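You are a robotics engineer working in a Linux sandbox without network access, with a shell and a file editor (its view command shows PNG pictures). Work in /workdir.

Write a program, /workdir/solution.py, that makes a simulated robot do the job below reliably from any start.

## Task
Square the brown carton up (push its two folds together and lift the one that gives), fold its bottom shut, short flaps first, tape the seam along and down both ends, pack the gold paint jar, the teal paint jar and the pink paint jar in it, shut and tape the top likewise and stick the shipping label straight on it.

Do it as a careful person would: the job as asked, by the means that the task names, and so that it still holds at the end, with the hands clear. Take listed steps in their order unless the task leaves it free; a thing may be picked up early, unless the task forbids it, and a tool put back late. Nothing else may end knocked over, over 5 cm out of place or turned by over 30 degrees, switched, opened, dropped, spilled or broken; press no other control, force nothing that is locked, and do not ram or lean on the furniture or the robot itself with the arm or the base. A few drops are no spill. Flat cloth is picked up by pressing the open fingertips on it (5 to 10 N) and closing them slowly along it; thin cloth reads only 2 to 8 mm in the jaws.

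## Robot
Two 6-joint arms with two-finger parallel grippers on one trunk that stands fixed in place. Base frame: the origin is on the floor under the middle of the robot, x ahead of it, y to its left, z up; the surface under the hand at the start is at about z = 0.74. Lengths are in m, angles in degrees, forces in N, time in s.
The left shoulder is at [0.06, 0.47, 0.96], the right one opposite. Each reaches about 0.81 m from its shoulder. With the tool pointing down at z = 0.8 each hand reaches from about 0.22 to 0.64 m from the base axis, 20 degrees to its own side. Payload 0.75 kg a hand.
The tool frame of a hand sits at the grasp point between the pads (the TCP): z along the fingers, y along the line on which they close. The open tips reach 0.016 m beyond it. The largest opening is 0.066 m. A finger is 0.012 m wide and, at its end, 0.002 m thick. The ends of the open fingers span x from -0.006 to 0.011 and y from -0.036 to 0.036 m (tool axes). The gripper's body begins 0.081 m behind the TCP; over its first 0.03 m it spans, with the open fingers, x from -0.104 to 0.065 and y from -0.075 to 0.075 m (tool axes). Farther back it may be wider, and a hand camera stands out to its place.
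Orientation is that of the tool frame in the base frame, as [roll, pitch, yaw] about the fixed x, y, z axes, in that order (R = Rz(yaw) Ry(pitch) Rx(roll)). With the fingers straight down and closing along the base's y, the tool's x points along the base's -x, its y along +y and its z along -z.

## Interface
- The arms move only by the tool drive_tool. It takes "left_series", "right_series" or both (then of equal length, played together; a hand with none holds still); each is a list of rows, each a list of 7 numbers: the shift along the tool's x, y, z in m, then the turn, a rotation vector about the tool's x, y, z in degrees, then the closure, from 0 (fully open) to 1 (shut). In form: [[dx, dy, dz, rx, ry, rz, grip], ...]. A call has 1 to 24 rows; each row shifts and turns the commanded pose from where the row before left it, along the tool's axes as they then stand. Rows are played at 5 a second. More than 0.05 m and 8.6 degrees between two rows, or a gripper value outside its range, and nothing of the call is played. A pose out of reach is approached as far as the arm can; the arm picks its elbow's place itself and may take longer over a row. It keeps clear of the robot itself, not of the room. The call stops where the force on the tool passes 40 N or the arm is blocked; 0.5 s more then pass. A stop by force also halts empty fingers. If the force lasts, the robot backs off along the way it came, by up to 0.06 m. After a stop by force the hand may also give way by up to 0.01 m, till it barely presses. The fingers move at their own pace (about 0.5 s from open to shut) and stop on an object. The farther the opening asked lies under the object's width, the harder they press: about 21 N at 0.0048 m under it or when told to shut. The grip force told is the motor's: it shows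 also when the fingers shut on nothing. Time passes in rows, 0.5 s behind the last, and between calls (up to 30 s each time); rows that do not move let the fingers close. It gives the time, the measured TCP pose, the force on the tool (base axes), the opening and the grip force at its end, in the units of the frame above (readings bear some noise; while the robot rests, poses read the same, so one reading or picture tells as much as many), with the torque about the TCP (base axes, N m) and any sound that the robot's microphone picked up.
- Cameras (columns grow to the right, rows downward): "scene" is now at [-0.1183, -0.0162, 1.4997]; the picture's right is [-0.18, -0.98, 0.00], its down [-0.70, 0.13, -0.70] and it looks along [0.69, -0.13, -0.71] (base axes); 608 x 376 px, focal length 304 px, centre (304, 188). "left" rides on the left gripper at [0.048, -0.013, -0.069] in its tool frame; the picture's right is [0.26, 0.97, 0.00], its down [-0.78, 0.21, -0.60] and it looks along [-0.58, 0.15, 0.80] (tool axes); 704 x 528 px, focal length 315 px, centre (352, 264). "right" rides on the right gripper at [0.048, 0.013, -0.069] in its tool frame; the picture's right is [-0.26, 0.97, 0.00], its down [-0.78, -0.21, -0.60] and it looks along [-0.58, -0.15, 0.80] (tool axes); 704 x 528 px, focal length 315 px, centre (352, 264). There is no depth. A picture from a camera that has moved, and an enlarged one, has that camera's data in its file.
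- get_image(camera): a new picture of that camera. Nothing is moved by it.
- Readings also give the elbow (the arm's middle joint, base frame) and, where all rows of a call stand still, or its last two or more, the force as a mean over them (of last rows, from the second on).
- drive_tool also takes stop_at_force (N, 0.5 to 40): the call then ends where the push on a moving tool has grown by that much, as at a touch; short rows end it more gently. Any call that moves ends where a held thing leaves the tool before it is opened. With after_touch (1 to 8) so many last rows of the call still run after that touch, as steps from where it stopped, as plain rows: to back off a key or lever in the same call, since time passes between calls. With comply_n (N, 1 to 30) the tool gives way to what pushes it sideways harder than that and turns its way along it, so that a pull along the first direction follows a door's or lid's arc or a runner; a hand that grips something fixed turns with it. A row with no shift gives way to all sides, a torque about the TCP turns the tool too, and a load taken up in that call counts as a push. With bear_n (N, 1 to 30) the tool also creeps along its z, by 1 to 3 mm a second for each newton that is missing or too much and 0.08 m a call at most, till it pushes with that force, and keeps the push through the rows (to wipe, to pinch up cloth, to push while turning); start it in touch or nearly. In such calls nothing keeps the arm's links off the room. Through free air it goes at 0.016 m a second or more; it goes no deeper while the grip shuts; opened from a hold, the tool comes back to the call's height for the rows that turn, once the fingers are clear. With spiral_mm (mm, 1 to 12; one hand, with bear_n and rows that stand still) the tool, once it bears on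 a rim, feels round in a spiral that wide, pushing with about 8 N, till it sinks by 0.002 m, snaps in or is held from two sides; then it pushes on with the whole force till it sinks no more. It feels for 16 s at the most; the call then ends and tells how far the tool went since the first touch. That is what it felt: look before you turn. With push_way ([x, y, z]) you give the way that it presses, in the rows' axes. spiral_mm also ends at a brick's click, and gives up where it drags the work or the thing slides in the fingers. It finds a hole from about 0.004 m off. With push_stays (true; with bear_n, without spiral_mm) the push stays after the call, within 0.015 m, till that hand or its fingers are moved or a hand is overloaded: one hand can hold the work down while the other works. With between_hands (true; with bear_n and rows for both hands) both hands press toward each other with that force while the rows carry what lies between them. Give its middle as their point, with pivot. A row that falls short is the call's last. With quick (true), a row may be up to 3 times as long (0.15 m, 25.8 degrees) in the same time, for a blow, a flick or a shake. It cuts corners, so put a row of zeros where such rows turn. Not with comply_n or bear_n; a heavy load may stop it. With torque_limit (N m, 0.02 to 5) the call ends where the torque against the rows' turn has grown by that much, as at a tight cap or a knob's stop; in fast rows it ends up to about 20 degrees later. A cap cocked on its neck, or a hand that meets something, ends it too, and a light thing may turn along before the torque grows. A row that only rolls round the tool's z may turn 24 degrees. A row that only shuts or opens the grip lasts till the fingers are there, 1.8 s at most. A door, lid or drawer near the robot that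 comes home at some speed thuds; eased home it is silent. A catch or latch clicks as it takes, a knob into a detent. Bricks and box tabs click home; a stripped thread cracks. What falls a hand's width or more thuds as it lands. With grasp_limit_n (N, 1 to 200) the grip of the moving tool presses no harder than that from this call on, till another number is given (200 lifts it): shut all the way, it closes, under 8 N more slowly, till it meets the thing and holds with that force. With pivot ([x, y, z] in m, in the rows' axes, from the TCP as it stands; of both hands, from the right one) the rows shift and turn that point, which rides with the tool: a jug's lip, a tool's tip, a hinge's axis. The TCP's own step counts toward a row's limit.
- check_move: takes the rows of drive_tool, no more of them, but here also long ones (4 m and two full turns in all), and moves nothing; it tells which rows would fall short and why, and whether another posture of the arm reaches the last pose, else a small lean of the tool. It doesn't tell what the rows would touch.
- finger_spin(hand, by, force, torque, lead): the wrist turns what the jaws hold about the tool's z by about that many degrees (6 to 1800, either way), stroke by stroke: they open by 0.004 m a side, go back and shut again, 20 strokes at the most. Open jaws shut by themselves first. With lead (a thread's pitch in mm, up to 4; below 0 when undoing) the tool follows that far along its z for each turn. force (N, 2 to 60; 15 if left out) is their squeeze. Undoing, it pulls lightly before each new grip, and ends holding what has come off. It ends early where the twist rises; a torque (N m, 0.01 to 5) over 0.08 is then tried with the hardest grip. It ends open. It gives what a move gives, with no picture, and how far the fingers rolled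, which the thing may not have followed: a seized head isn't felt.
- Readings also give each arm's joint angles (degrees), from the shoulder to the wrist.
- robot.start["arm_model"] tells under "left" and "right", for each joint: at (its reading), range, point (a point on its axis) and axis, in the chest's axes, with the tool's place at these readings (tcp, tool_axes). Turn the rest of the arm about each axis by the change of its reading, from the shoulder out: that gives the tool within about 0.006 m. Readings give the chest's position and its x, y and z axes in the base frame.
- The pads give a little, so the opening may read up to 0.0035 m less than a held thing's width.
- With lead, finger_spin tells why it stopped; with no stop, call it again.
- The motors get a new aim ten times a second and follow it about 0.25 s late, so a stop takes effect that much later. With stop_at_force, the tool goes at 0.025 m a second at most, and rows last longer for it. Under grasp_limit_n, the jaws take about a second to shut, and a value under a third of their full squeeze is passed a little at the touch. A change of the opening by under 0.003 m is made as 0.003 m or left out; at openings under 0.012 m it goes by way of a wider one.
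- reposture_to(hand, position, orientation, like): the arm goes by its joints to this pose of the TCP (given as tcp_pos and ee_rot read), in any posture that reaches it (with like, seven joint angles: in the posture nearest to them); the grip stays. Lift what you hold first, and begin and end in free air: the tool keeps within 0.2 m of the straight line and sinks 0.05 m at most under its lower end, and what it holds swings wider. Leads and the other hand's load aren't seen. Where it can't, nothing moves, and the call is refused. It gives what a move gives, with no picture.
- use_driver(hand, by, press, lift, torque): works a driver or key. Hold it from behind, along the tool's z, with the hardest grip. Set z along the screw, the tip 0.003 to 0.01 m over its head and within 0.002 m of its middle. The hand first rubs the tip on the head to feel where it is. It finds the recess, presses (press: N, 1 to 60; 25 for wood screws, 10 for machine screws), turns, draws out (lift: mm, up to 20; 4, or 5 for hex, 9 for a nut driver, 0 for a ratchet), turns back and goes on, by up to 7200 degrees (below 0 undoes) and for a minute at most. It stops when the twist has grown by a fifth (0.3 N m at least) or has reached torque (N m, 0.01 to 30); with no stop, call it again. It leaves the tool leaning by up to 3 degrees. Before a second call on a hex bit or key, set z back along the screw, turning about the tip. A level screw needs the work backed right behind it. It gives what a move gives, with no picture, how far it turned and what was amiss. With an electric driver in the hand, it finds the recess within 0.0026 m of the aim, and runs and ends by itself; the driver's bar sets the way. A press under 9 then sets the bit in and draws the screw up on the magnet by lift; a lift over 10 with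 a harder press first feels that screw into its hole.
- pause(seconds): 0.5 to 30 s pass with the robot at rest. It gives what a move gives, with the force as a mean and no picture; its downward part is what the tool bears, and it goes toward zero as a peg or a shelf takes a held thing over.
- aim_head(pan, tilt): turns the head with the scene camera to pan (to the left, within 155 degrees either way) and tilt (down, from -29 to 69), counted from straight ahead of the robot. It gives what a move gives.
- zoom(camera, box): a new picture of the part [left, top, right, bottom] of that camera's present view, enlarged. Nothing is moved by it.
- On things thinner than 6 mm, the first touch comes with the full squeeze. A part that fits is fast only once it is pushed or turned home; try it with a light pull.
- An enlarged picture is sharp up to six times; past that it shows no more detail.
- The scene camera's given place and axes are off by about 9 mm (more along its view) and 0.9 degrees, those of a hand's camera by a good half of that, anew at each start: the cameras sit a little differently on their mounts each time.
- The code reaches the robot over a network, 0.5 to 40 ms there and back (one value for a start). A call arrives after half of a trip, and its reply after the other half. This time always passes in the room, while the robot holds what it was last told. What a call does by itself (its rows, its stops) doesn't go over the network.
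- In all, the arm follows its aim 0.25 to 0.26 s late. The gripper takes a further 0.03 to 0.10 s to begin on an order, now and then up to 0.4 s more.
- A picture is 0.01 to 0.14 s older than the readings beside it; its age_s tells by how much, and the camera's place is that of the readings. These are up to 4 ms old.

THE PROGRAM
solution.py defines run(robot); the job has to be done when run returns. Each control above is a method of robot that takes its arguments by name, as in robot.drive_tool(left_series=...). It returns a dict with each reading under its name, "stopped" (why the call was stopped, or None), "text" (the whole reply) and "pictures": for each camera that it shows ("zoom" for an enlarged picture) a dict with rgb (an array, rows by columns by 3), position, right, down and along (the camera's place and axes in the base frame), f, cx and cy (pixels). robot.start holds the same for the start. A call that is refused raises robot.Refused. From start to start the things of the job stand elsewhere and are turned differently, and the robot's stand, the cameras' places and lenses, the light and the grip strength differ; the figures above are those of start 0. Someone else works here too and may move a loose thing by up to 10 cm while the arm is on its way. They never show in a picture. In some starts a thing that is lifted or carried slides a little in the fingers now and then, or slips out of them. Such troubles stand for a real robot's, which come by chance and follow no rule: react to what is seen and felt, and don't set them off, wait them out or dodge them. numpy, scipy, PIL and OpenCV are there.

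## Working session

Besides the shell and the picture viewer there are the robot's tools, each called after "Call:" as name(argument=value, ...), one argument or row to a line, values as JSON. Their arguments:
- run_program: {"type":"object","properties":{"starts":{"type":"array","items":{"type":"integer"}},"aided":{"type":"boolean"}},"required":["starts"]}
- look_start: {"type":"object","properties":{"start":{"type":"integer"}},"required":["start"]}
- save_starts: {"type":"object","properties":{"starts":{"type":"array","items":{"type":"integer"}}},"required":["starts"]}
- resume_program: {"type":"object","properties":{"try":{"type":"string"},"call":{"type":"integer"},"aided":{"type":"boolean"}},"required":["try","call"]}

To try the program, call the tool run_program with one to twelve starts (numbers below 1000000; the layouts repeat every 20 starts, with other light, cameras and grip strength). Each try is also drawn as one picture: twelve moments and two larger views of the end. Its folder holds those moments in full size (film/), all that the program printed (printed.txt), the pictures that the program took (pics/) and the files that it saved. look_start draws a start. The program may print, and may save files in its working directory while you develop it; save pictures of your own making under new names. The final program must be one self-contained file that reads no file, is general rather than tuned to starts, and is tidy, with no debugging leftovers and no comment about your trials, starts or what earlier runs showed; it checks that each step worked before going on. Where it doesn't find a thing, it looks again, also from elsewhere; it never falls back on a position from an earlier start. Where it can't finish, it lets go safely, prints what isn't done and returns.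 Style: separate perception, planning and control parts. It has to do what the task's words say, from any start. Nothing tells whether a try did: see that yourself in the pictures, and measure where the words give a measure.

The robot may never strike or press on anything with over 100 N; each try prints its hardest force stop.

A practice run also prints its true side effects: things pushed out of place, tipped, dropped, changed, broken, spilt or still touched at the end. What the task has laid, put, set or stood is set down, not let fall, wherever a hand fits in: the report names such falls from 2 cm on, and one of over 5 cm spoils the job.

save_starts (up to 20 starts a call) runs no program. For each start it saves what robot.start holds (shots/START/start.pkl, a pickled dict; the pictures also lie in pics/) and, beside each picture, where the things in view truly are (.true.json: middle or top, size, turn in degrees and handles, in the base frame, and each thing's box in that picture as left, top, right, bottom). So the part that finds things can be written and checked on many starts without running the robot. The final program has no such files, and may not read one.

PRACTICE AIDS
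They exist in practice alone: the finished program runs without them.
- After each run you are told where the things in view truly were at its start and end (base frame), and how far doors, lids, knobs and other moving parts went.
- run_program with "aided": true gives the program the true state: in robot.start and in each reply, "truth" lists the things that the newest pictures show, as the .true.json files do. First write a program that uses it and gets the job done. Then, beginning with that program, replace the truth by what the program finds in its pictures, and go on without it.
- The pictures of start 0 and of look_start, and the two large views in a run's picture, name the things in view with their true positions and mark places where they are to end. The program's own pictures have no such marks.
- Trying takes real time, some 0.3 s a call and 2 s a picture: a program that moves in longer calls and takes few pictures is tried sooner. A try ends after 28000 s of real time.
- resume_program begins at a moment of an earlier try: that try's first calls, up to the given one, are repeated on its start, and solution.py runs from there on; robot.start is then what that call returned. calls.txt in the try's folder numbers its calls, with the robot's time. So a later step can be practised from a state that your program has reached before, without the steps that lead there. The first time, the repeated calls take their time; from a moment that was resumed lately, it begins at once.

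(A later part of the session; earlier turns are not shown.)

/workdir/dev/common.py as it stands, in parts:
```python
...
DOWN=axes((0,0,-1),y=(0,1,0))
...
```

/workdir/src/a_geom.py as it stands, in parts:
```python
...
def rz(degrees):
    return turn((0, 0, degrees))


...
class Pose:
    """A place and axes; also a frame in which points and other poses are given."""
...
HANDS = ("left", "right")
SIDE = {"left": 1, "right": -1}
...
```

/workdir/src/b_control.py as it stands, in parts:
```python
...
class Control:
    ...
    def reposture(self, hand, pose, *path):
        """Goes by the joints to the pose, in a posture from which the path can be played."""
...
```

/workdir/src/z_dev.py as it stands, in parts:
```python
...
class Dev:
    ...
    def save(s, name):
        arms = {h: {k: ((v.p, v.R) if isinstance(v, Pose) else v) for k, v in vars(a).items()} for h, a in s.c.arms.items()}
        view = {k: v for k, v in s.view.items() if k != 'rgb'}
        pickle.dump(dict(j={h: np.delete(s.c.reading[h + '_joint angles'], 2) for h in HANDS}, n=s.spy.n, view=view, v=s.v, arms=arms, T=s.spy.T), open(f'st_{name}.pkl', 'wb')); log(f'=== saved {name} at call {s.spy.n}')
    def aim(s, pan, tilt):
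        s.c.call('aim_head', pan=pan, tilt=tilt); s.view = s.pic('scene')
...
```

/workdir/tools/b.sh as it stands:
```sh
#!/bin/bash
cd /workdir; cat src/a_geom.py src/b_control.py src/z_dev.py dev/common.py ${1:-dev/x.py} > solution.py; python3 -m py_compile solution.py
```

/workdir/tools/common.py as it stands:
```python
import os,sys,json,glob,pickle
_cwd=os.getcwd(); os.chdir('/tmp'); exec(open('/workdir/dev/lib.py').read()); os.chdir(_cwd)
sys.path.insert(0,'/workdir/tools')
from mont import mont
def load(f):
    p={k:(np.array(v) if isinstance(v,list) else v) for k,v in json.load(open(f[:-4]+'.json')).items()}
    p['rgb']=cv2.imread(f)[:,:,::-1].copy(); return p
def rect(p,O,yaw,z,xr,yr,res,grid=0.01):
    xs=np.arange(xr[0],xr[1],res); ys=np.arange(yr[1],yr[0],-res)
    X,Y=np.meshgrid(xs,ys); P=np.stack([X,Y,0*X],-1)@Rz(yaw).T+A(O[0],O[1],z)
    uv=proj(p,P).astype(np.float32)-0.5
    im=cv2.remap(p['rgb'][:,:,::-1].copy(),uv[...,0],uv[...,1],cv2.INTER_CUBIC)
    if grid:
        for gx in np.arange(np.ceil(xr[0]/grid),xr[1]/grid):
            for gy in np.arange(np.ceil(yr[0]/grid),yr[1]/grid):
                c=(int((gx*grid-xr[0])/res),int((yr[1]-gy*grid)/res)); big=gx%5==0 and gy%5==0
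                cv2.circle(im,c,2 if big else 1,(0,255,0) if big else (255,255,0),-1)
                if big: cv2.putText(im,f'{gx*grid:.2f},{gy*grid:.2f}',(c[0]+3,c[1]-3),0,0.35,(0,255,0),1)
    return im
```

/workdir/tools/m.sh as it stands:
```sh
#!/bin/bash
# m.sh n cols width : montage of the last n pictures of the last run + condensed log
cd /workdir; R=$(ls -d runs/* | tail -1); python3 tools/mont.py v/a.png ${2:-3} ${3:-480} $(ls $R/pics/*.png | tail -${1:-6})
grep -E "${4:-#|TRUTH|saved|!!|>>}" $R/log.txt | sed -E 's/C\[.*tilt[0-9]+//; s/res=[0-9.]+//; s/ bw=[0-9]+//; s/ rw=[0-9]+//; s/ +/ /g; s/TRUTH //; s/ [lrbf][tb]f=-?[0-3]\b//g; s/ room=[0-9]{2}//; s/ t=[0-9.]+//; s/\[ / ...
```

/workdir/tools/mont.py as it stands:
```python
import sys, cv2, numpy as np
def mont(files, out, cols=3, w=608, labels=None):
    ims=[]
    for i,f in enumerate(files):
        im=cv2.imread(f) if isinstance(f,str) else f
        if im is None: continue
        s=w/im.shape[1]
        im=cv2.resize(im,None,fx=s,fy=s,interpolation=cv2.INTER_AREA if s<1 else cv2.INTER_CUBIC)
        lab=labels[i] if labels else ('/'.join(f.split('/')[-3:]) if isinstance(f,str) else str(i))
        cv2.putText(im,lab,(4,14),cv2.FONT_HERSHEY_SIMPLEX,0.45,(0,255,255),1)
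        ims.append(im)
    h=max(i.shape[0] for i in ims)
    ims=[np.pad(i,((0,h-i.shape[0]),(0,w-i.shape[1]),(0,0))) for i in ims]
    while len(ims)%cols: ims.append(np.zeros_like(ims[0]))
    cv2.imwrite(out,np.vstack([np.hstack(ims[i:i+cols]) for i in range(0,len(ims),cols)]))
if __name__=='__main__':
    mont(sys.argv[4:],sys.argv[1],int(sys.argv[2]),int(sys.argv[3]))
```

Call:
resume_program(
  try="083_start10",
  call=426,
  aided=true,
)

```text
start 10: the program ran to its end; ended at 898 s after 26 calls; force stops 0; side effects: none; picture: runs/084_start10/film.png
truly, at the start (base frame, m): brown carton middle [0.402, 0.021, 0.742], turned -88.0 degrees; gold paint jar middle [0.402, 0.213, 0.772], turned -104.0 degrees; brown carton inside top [0.36, 0.02, 0.818], turned -88.0 degrees; teal paint jar middle [0.441, 0.288, 0.772], turned -21.0 degrees; pink paint jar middle [0.544, 0.166, 0.772], turned 41.0 degrees; shipping label middle [0.601, 0.278, 0.815], turned -87.0 degrees; brown carton back bottom flap middle [0.32, -0.131, 0.751], turned to 0.0 degrees (shut 90.0, open 0.0); brown carton back wall middle [0.406, -0.129, 0.751], turned to 178.0 degrees (shut 90.0, open 0.0); brown carton front bottom flap middle [0.316, 0.019, 0.742], turned to 0.0 degrees (shut 90.0, open 0.0); brown carton left bottom flap middle [0.319, 0.054, 0.748], turned to 0.0 degrees (shut 90.0, open 0.0); brown carton left wall middle [0.401, 0.056, 0.748], turned to 2.0 degrees (shut 90.0, open 0.0); brown carton back top flap middle [0.492, -0.127, 0.751], turned to 0.0 degrees (shut 90.0, open 0.0); brown carton front top flap middle [0.488, 0.023, 0.742], turned to 0.0 degrees (shut 90.0, open 0.0); brown carton left top flap middle [0.484,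 0.058, 0.748], turned to 0.0 degrees (shut 90.0, open 0.0); purple t-shirt middle [0.449, 0.453, 0.761], its own corners (two of the hem, then the upper outer ends) [[0.406, 0.445, 0.745], [0.392, 0.472, 0.742], [0.435, 0.408, 0.741], [0.392, 0.527, 0.741]], the middle of its top edge [0.488, 0.442, 0.746], 27% lying open; label feeder middle [0.627, 0.279, 0.777], turned -87.0 degrees
truly, at the end (base frame, m): brown carton middle [0.378, -0.013, 0.79], turned -28.0 degrees; shipping label middle [0.361, -0.054, 0.84], turned -115.0 degrees; brown carton left top flap middle [0.28, -0.047, 0.832], turned to 92.6 degrees (shut 90.0, open 0.0); brown carton front top flap middle [0.361, -0.047, 0.838], turned to 90.4 degrees (shut 90.0, open 0.0); brown carton back top flap middle [0.329, -0.118, 0.838], turned to 90.0 degrees (shut 90.0, open 0.0); brown carton left wall middle [0.246, -0.03, 0.79], turned to 88.0 degrees (shut 90.0, open 0.0); brown carton right top flap middle [0.41, -0.118, 0.832], turned to 92.9 degrees (shut 90.0, open 0.0); brown carton back wall middle [0.311, -0.151, 0.79], turned to 92.0 degrees (shut 90.0, open 0.0); brown carton right wall middle [0.444, -0.134, 0.79], turned to 88.0 degrees (shut 90.0, open 0.0); red tape gun middle [0.484, -0.387, 0.769], turned 23.0 degrees
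truly, parts that move: brown carton back bottom flap turns from 90 (shut) to 0 (open) degrees: 0 at the start, 0 to 0 on the way, 0 at the end; brown carton back wall turns from 90 (shut) to 0 (open) degrees: 178 at the start, 92 to 178 on the way, 92 at the end; brown carton front bottom flap turns from 90 (shut) to 0 (open) degrees: 0 at the start, 0 to 0 on the way, 0 at the end; brown carton left bottom flap turns from 90 (shut) to 0 (open) degrees: 0 at the start, 0 to 0 on the way, 0 at the end; brown carton left wall turns from 90 (shut) to 0 (open) degrees: 2 at the start, 2 to 88 on the way, 88 at the end; brown carton back top flap turns from 90 (shut) to 0 (open) degrees: 0 at the start, 0 to 90.2 on the way, 90 at the end; brown carton front top flap turns from 90 (shut) to 0 (open) degrees: 0 at the start, 0 to 90.4 on the way, 90.4 at the end; brown carton left top flap turns from 90 (shut) to 0 (open) degrees: 0 at the start, 0 to 92.8 on the way, 92.6 at the end
```

```bash
cd /workdir && tools/m.sh 5 3 520 "saved|!!|>>"
```

```text
 >> over (array([12., 2., 76.]), 4, 29, [0.89, 0.942]) 0.0 []
=== saved over at call 431
 >> (0.014, 0.06) (array([10., 0., 44.]), 4, 29, [0.858, 0.91]) 0.0 []
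 >> (0.012, 0.05) (array([9., -0., 35.]), 4, 29, [0.848, 0.901]) 0.0 []
 >> (0.008, 0.04) (array([5., -0., 25.]), 4, 28, [0.84, 0.891]) 0.0 []
 >> (0.004, 0.028) (array([3., 1., 19.]), 3, 22, [0.84, 0.879]) 0.0 []
 >> (0.001, 0.015) (array([3., 1., 13.]), 3, 15, [0.84, 0.867]) 0.0 []
 >> (0, 0.005) (array([2., 1., 8.]), 2, 6, [0.84, 0.857]) 0.0 []
=== saved laid at call 438
 >> pressed (array([3., 1., 8.]), 2, 9, [0.839, 0.856]) 0.0 []
 >> opened (array([2., 2., 6.]), 2, 6, [0.839, 0.852]) 0.011 []
 >> back 12 (array([1., 2., 2.]), 2, 6, [0.839, 0.844]) 0.012 []
 >> back 40 (array([1., 2., 2.]), 2, 6, [0.839, 0.844]) 0.012 []
 >> wiped (array([-62., -1., 0.]), 11, 0, [0.839, 0.841]) 0.012 []
 >> end (array([-62., -1., 0.]), 12, 0, [0.839, 0.841]) 0.012 []
```

View /workdir/v/a.png

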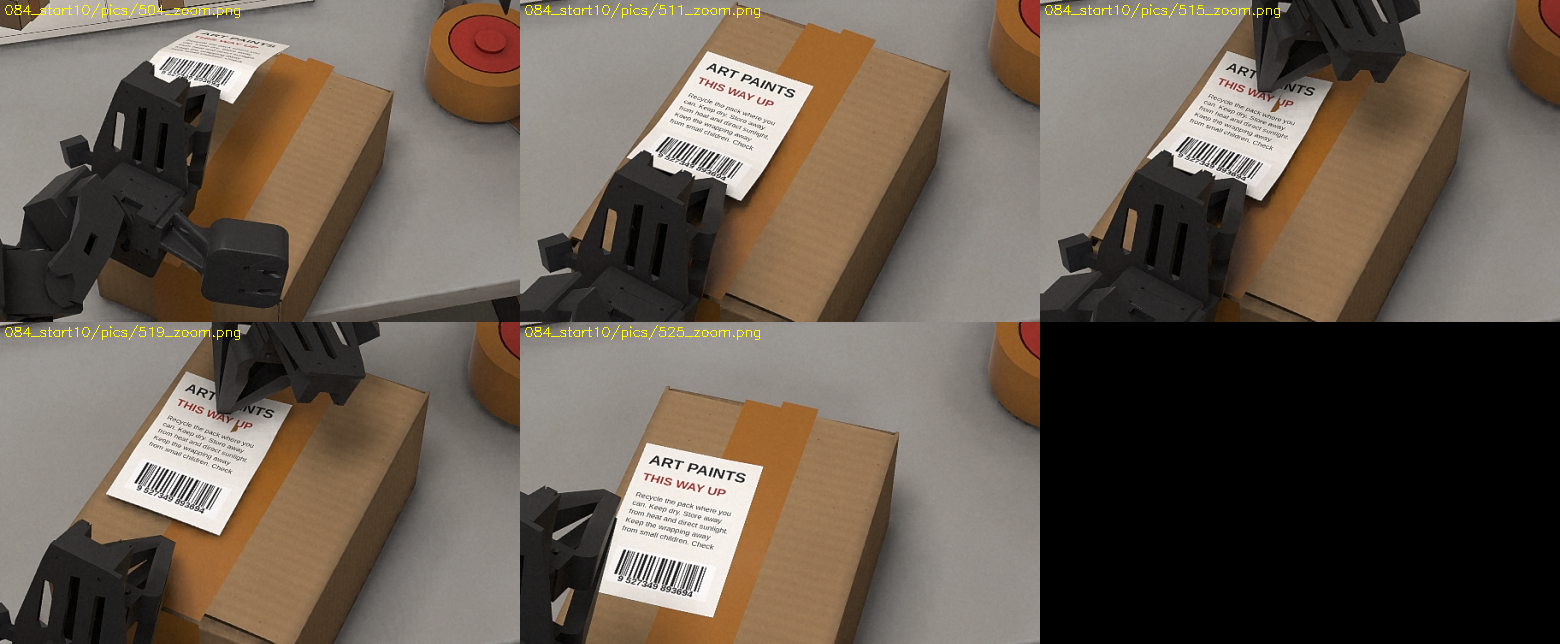

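```bash
cd /workdir
cat tools/layouts.py; python3 - <<'EOF'
import json,glob,pickle,numpy as np
for s in range(20):
    T={}
    for f in glob.glob(f'/workdir/shots/{s}/pics/*.true.json'):
        d=json.load(open(f))
        for t in (d if isinstance(d,list) else d.get('things',d)): T[t['name']]=t
    o=[]
    for n,k in (('brown carton','C'),('gold paint jar','g'),('teal paint jar','t'),('pink paint jar','p'),('label feeder','F'),('red tape gun','G'),('carton leaflet','L')):
        if n in T: t=T[n]; o.append(f"{k}({t['centre'][0]:.2f},{t['centre'][1]:.2f}"+(f",{t['yaw']:.0f})" if k in 'CFGL' else ')'))
    for n in T:
        if 'shirt' in n and 'folded' not in n: o.append(f"S({T[n]['centre'][0]:.2f},{T[n]['centre'][1]:.2f}) {T[n].get('size')}")
    st=pickle.load(open(f'/workdir/shots/{s}/start.pkl','rb'))
    print(s,' '.join(o),'head',st['head pan, tilt'],[n for n in T if not any(w in n for w in('carton','jar','label','shirt','gun'))])
EOF
```

```text
import json,glob,pickle
import numpy as np
for s in range(20):
    T={}
    for f in glob.glob(f'shots/{s}/pics/*.true.json'):
        for t in json.load(open(f))['things']: T[t['name']]=t
    c=T.get('brown carton'); sh=T.get('purple t-shirt'); fd=T.get('label feeder'); g=T.get('red tape gun'); lf=T.get('carton leaflet')
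    if not c and 'brown carton inside' in T: c={'centre':T['brown carton inside']['top'],'yaw':(T['brown carton inside']['yaw'],'in')}
    off=np.round(np.array(sh['centre'][:2])-[0.349,0.253],2) if sh else None
    print(s,'off',off,'C',c and (c['centre'][:2],c['yaw']),'J',[T[k+' paint jar']['centre'][:2] for k in ('gold','teal','pink') if k+' paint jar' in T],'F',fd and (fd['centre'][:2],fd['yaw']),'L',lf and (lf['centre'][:2],lf['yaw']))
0 C(0.30,-0.20,-87) g(0.43,0.03) t(0.35,0.06) p(0.36,-0.03) F(0.56,0.03,-88) L(0.64,-0.28,-94) S(0.35,0.25) None head [-10.3, 45.2] []
1 C(0.41,-0.22,-99) g(0.35,0.09) t(0.50,0.15) p(0.47,-0.01) L(0.70,-0.25,-90) S(0.40,0.30) None head [-8.3, 52.7] []
2 C(0.38,-0.17,-90) g(0.42,0.15) t(0.31,0.05) p(0.41,-0.01) F(0.55,0.08,-90) S(0.35,0.30) None head [-3.1, 45.7] []
3 C(0.38,-0.03,-114) g(0.44,0.16) t(0.39,0.26) p(0.31,0.23) F(0.58,0.24,-104) S(0.35,0.45) None head [-6.1, 56.1] []
4 g(0.35,0.20) t(0.25,0.10) p(0.36,0.04) F(0.50,0.16,-84) L(0.63,-0.17,-93) S(0.35,0.35) None head [-14.0, 58.2] []
5 C(0.43,-0.16,-94) g(0.42,0.12) t(0.33,0.07) p(0.45,0.04) L(0.67,-0.23,-92) S(0.40,0.30) None head [-7.2, 41.8] []
6 C(0.37,-0.19,-72) g(0.34,-0.01) t(0.35,0.18) p(0.42,0.08) F(0.57,0.09,-92) S(0.40,0.30) None head [-8.8, 60.0] []
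7 C(0.38,-0.16,-100) g(0.29,0.01) t(0.44,0.11) p(0.45,0.01) L(0.63,-0.29,-89) S(0.35,0.25) None head [7.7, 60.0] []
8 C(0.42,-0.06,-99) g(0.36,0.22) t(0.45,0.15) p(0.46,0.33) F(0.61,0.22,-54) S(0.40,0.45) None head [-9.6, 42.9] []
9 C(0.40,-0.11,-103) g(0.37,0.10) t(0.29,0.20) p(0.41,0.19) F(0.57,0.11,-63) S(0.35,0.35) None head [19.1, 46.2] []
10 C(0.40,0.02,-88) g(0.40,0.21) t(0.44,0.29) p(0.54,0.17) F(0.63,0.28,-87) S(0.45,0.45) None head [3.4, 45.7] []
11 C(0.48,-0.07,-90) g(0.51,0.21) t(0.36,0.19) p(0.46,0.09) F(0.65,0.18,-90) S(0.45,0.40) None head [6.5, 53.0] []
12 g(0.31,0.16) t(0.43,0.14) p(0.31,0.26) F(0.60,0.17,-72) L(0.65,-0.15,-90) S(0.35,0.40) None head [4.5, 49.2] []
13 C(0.48,-0.12,-90) g(0.35,0.18) t(0.44,0.20) p(0.43,0.06) F(0.65,0.13,-90) S(0.45,0.35) None head [-14.2, 49.5] []
14 C(0.38,-0.12,-90) g(0.28,0.07) t(0.32,0.20) p(0.41,0.15) F(0.55,0.13,-90) S(0.35,0.35) None head [8.1, 49.1] []
15 C(0.38,-0.26,-94) g(0.36,-0.05) t(0.42,0.11) p(0.44,-0.06) L(0.68,-0.28,-89) S(0.40,0.25) None head [-21.0, 55.0] []
16 C(0.42,-0.15,-86) g(0.37,0.00) t(0.34,0.15) p(0.43,0.09) S(0.40,0.30) None head [-7.8, 52.6] []
17 C(0.42,-0.12,-101) g(0.38,0.09) t(0.48,0.12) p(0.42,0.20) G(0.43,-0.47,13) L(0.67,-0.14,-89) head [-10.5, 61.4] []
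18 g(0.55,0.13) t(0.37,0.12) p(0.46,0.16) L(0.73,-0.15,-90) S(0.45,0.40) None head [14.3, 41.8] []
19 C(0.41,-0.26,-92) g(0.48,0.01) t(0.32,0.04) p(0.32,-0.07) G(0.44,-0.62,5) L(0.67,-0.26,-90) head [-26.6, 65.9] []
```

```bash
cd /workdir && python3 - <<'EOF'
from PIL import Image,ImageDraw
im=Image.new('RGB',(4*400,5*220))
for s in range(20):
    a=Image.open(f'shots/{s}/pics/000_scene.png').crop((120,60,520,280)); ImageDraw.Draw(a).text((3,3),str(s),fill='red'); im.paste(a,(s%4*400,s//4*220))
im.save('v/a.png')
EOF
```

```text
(no output)
```

View /workdir/v/a.png

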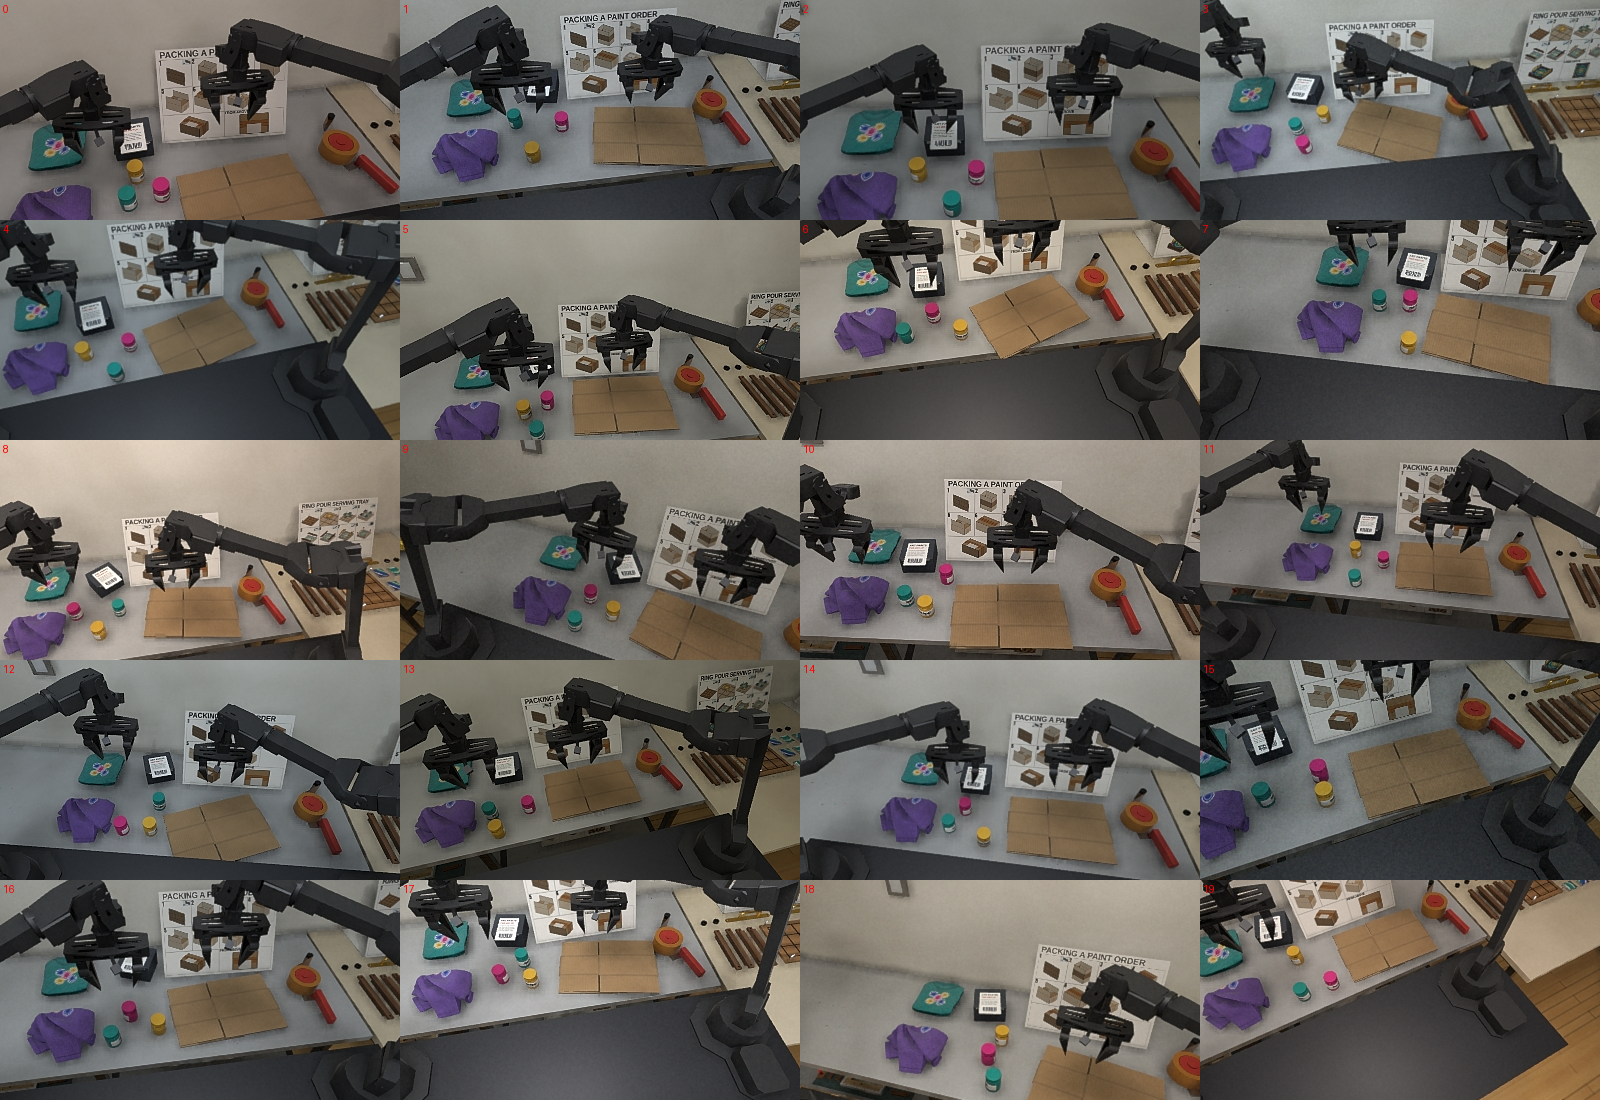

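```bash
cd /workdir && cat > dev/x.py <<'EOF'
def run(robot):
    d=Dev(robot); c=d.c
    for h in HANDS:
        c.reposture(h,Pose((.27,SIDE[h]*.68,1.1),rz(SIDE[h]*45)@DOWN))
    P=[]
    for a in ((0,55),(-70,60),(70,60),(-150,69),(150,69)):
        d.aim(*a); P.append(d.view)
    d.aim(0,-29)
    pickle.dump(dict(P=P,T=d.spy.T),open('survey.pkl','wb'))
EOF
tools/b.sh
```

```text
(no output)
```

Call:
run_program(
  starts=[0],
  aided=true,
)

```text
start 0: the program ran to its end; ended at 22 s after 14 calls; force stops 0; side effects: none; picture: runs/085_start0/film.png
truly, at the start (base frame, m): brown carton middle [0.302, -0.197, 0.742], turned -87.0 degrees; gold paint jar middle [0.435, 0.032, 0.772], turned -5.0 degrees; brown carton inside top [0.26, -0.199, 0.818], turned -87.0 degrees; teal paint jar middle [0.349, 0.06, 0.772], turned 4.0 degrees; pink paint jar middle [0.36, -0.034, 0.772], turned -32.0 degrees; shipping label middle [0.536, 0.032, 0.815], turned -88.0 degrees; purple t-shirt middle [0.349, 0.253, 0.761], its own corners (two of the hem, then the upper outer ends) [[0.306, 0.245, 0.745], [0.292, 0.272, 0.742], [0.335, 0.208, 0.741], [0.292, 0.327, 0.741]], the middle of its top edge [0.388, 0.242, 0.746], 27% lying open; brown carton left top flap middle [0.382, -0.157, 0.748], turned to 0.0 degrees (shut 90.0, open 0.0); brown carton front top flap middle [0.388, -0.192, 0.742], turned to 0.0 degrees (shut 90.0, open 0.0); brown carton left wall middle [0.3, -0.162, 0.748], turned to 2.0 degrees (shut 90.0, open 0.0); brown carton back top flap middle [0.396, -0.342, 0.751], turned to 0.0 degrees (shut 90.0, open 0.0); label feeder middle [0.562, 0.033, 0.777], turned -88.0 degrees; brown carton back wall middle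 [0.31, -0.346, 0.751], turned to 178.0 degrees (shut 90.0, open 0.0); brown carton left bottom flap middle [0.217, -0.166, 0.748], turned to 0.0 degrees (shut 90.0, open 0.0); brown carton back bottom flap middle [0.223, -0.351, 0.751], turned to 0.0 degrees (shut 90.0, open 0.0); carton leaflet middle [0.637, -0.276, 0.873], turned -94.0 degrees
truly, at the end (base frame, m): 
truly, parts that move: brown carton left top flap turns from 90 (shut) to 0 (open) degrees: 0 at the start, 0 to 0 on the way, 0 at the end; brown carton front top flap turns from 90 (shut) to 0 (open) degrees: 0 at the start, 0 to 0 on the way, 0 at the end; brown carton left wall turns from 90 (shut) to 0 (open) degrees: 2 at the start, 2 to 2 on the way, 2 at the end; brown carton back top flap turns from 90 (shut) to 0 (open) degrees: 0 at the start, 0 to 0 on the way, 0 at the end; brown carton back wall turns from 90 (shut) to 0 (open) degrees: 178 at the start, 178 to 178 on the way, 178 at the end; brown carton left bottom flap turns from 90 (shut) to 0 (open) degrees: 0 at the start, 0 to 0 on the way, 0 at the end; brown carton back bottom flap turns from 90 (shut) to 0 (open) degrees: 0 at the start, 0 to 0 on the way, 0 at the end
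```

```bash
cd /workdir && R=$(ls -d runs/* | tail -1); ls $R/pics; python3 tools/mont.py v/a.png 3 608 $(ls $R/pics/*scene.png | tail -11 | awk 'NR%2==0')
```

```text
000_left.json
000_left.png
000_right.json
000_right.png
000_scene.json
000_scene.png
005_scene.json
005_scene.png
007_scene.json
007_scene.png
009_scene.json
009_scene.png
011_scene.json
011_scene.png
013_scene.json
013_scene.png
015_scene.json
015_scene.png
```

View /workdir/v/a.png

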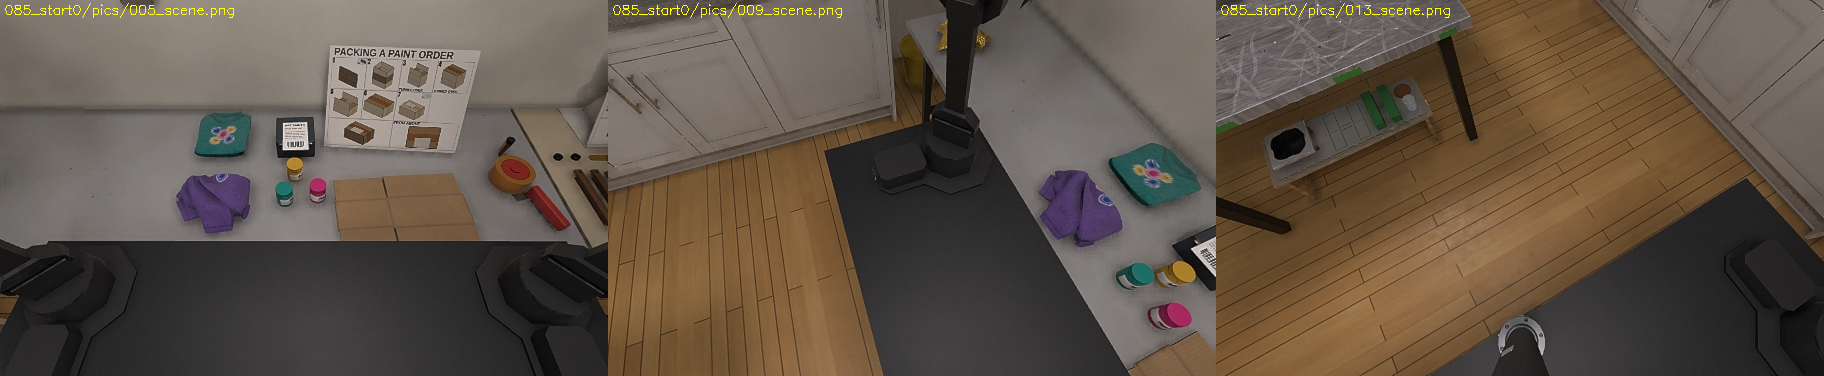

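```bash
cd /workdir && ls && wc -l src/* dev/common.py dev/opening.py tools/*
```

```text
__pycache__
dev
log.txt
pics
runs
shots
solution.py
src
start0
tools
v
  183 src/a_geom.py
  153 src/b_control.py
   57 src/z_dev.py
  335 dev/common.py
   35 dev/opening.py
    2 tools/b.sh
   19 tools/common.py
   35 tools/dry.py
   21 tools/fr.py
    2 tools/last.sh
   10 tools/layouts.py
    4 tools/m.sh
   17 tools/mont.py
    3 tools/s.sh
    3 tools/show.sh
  879 total
```

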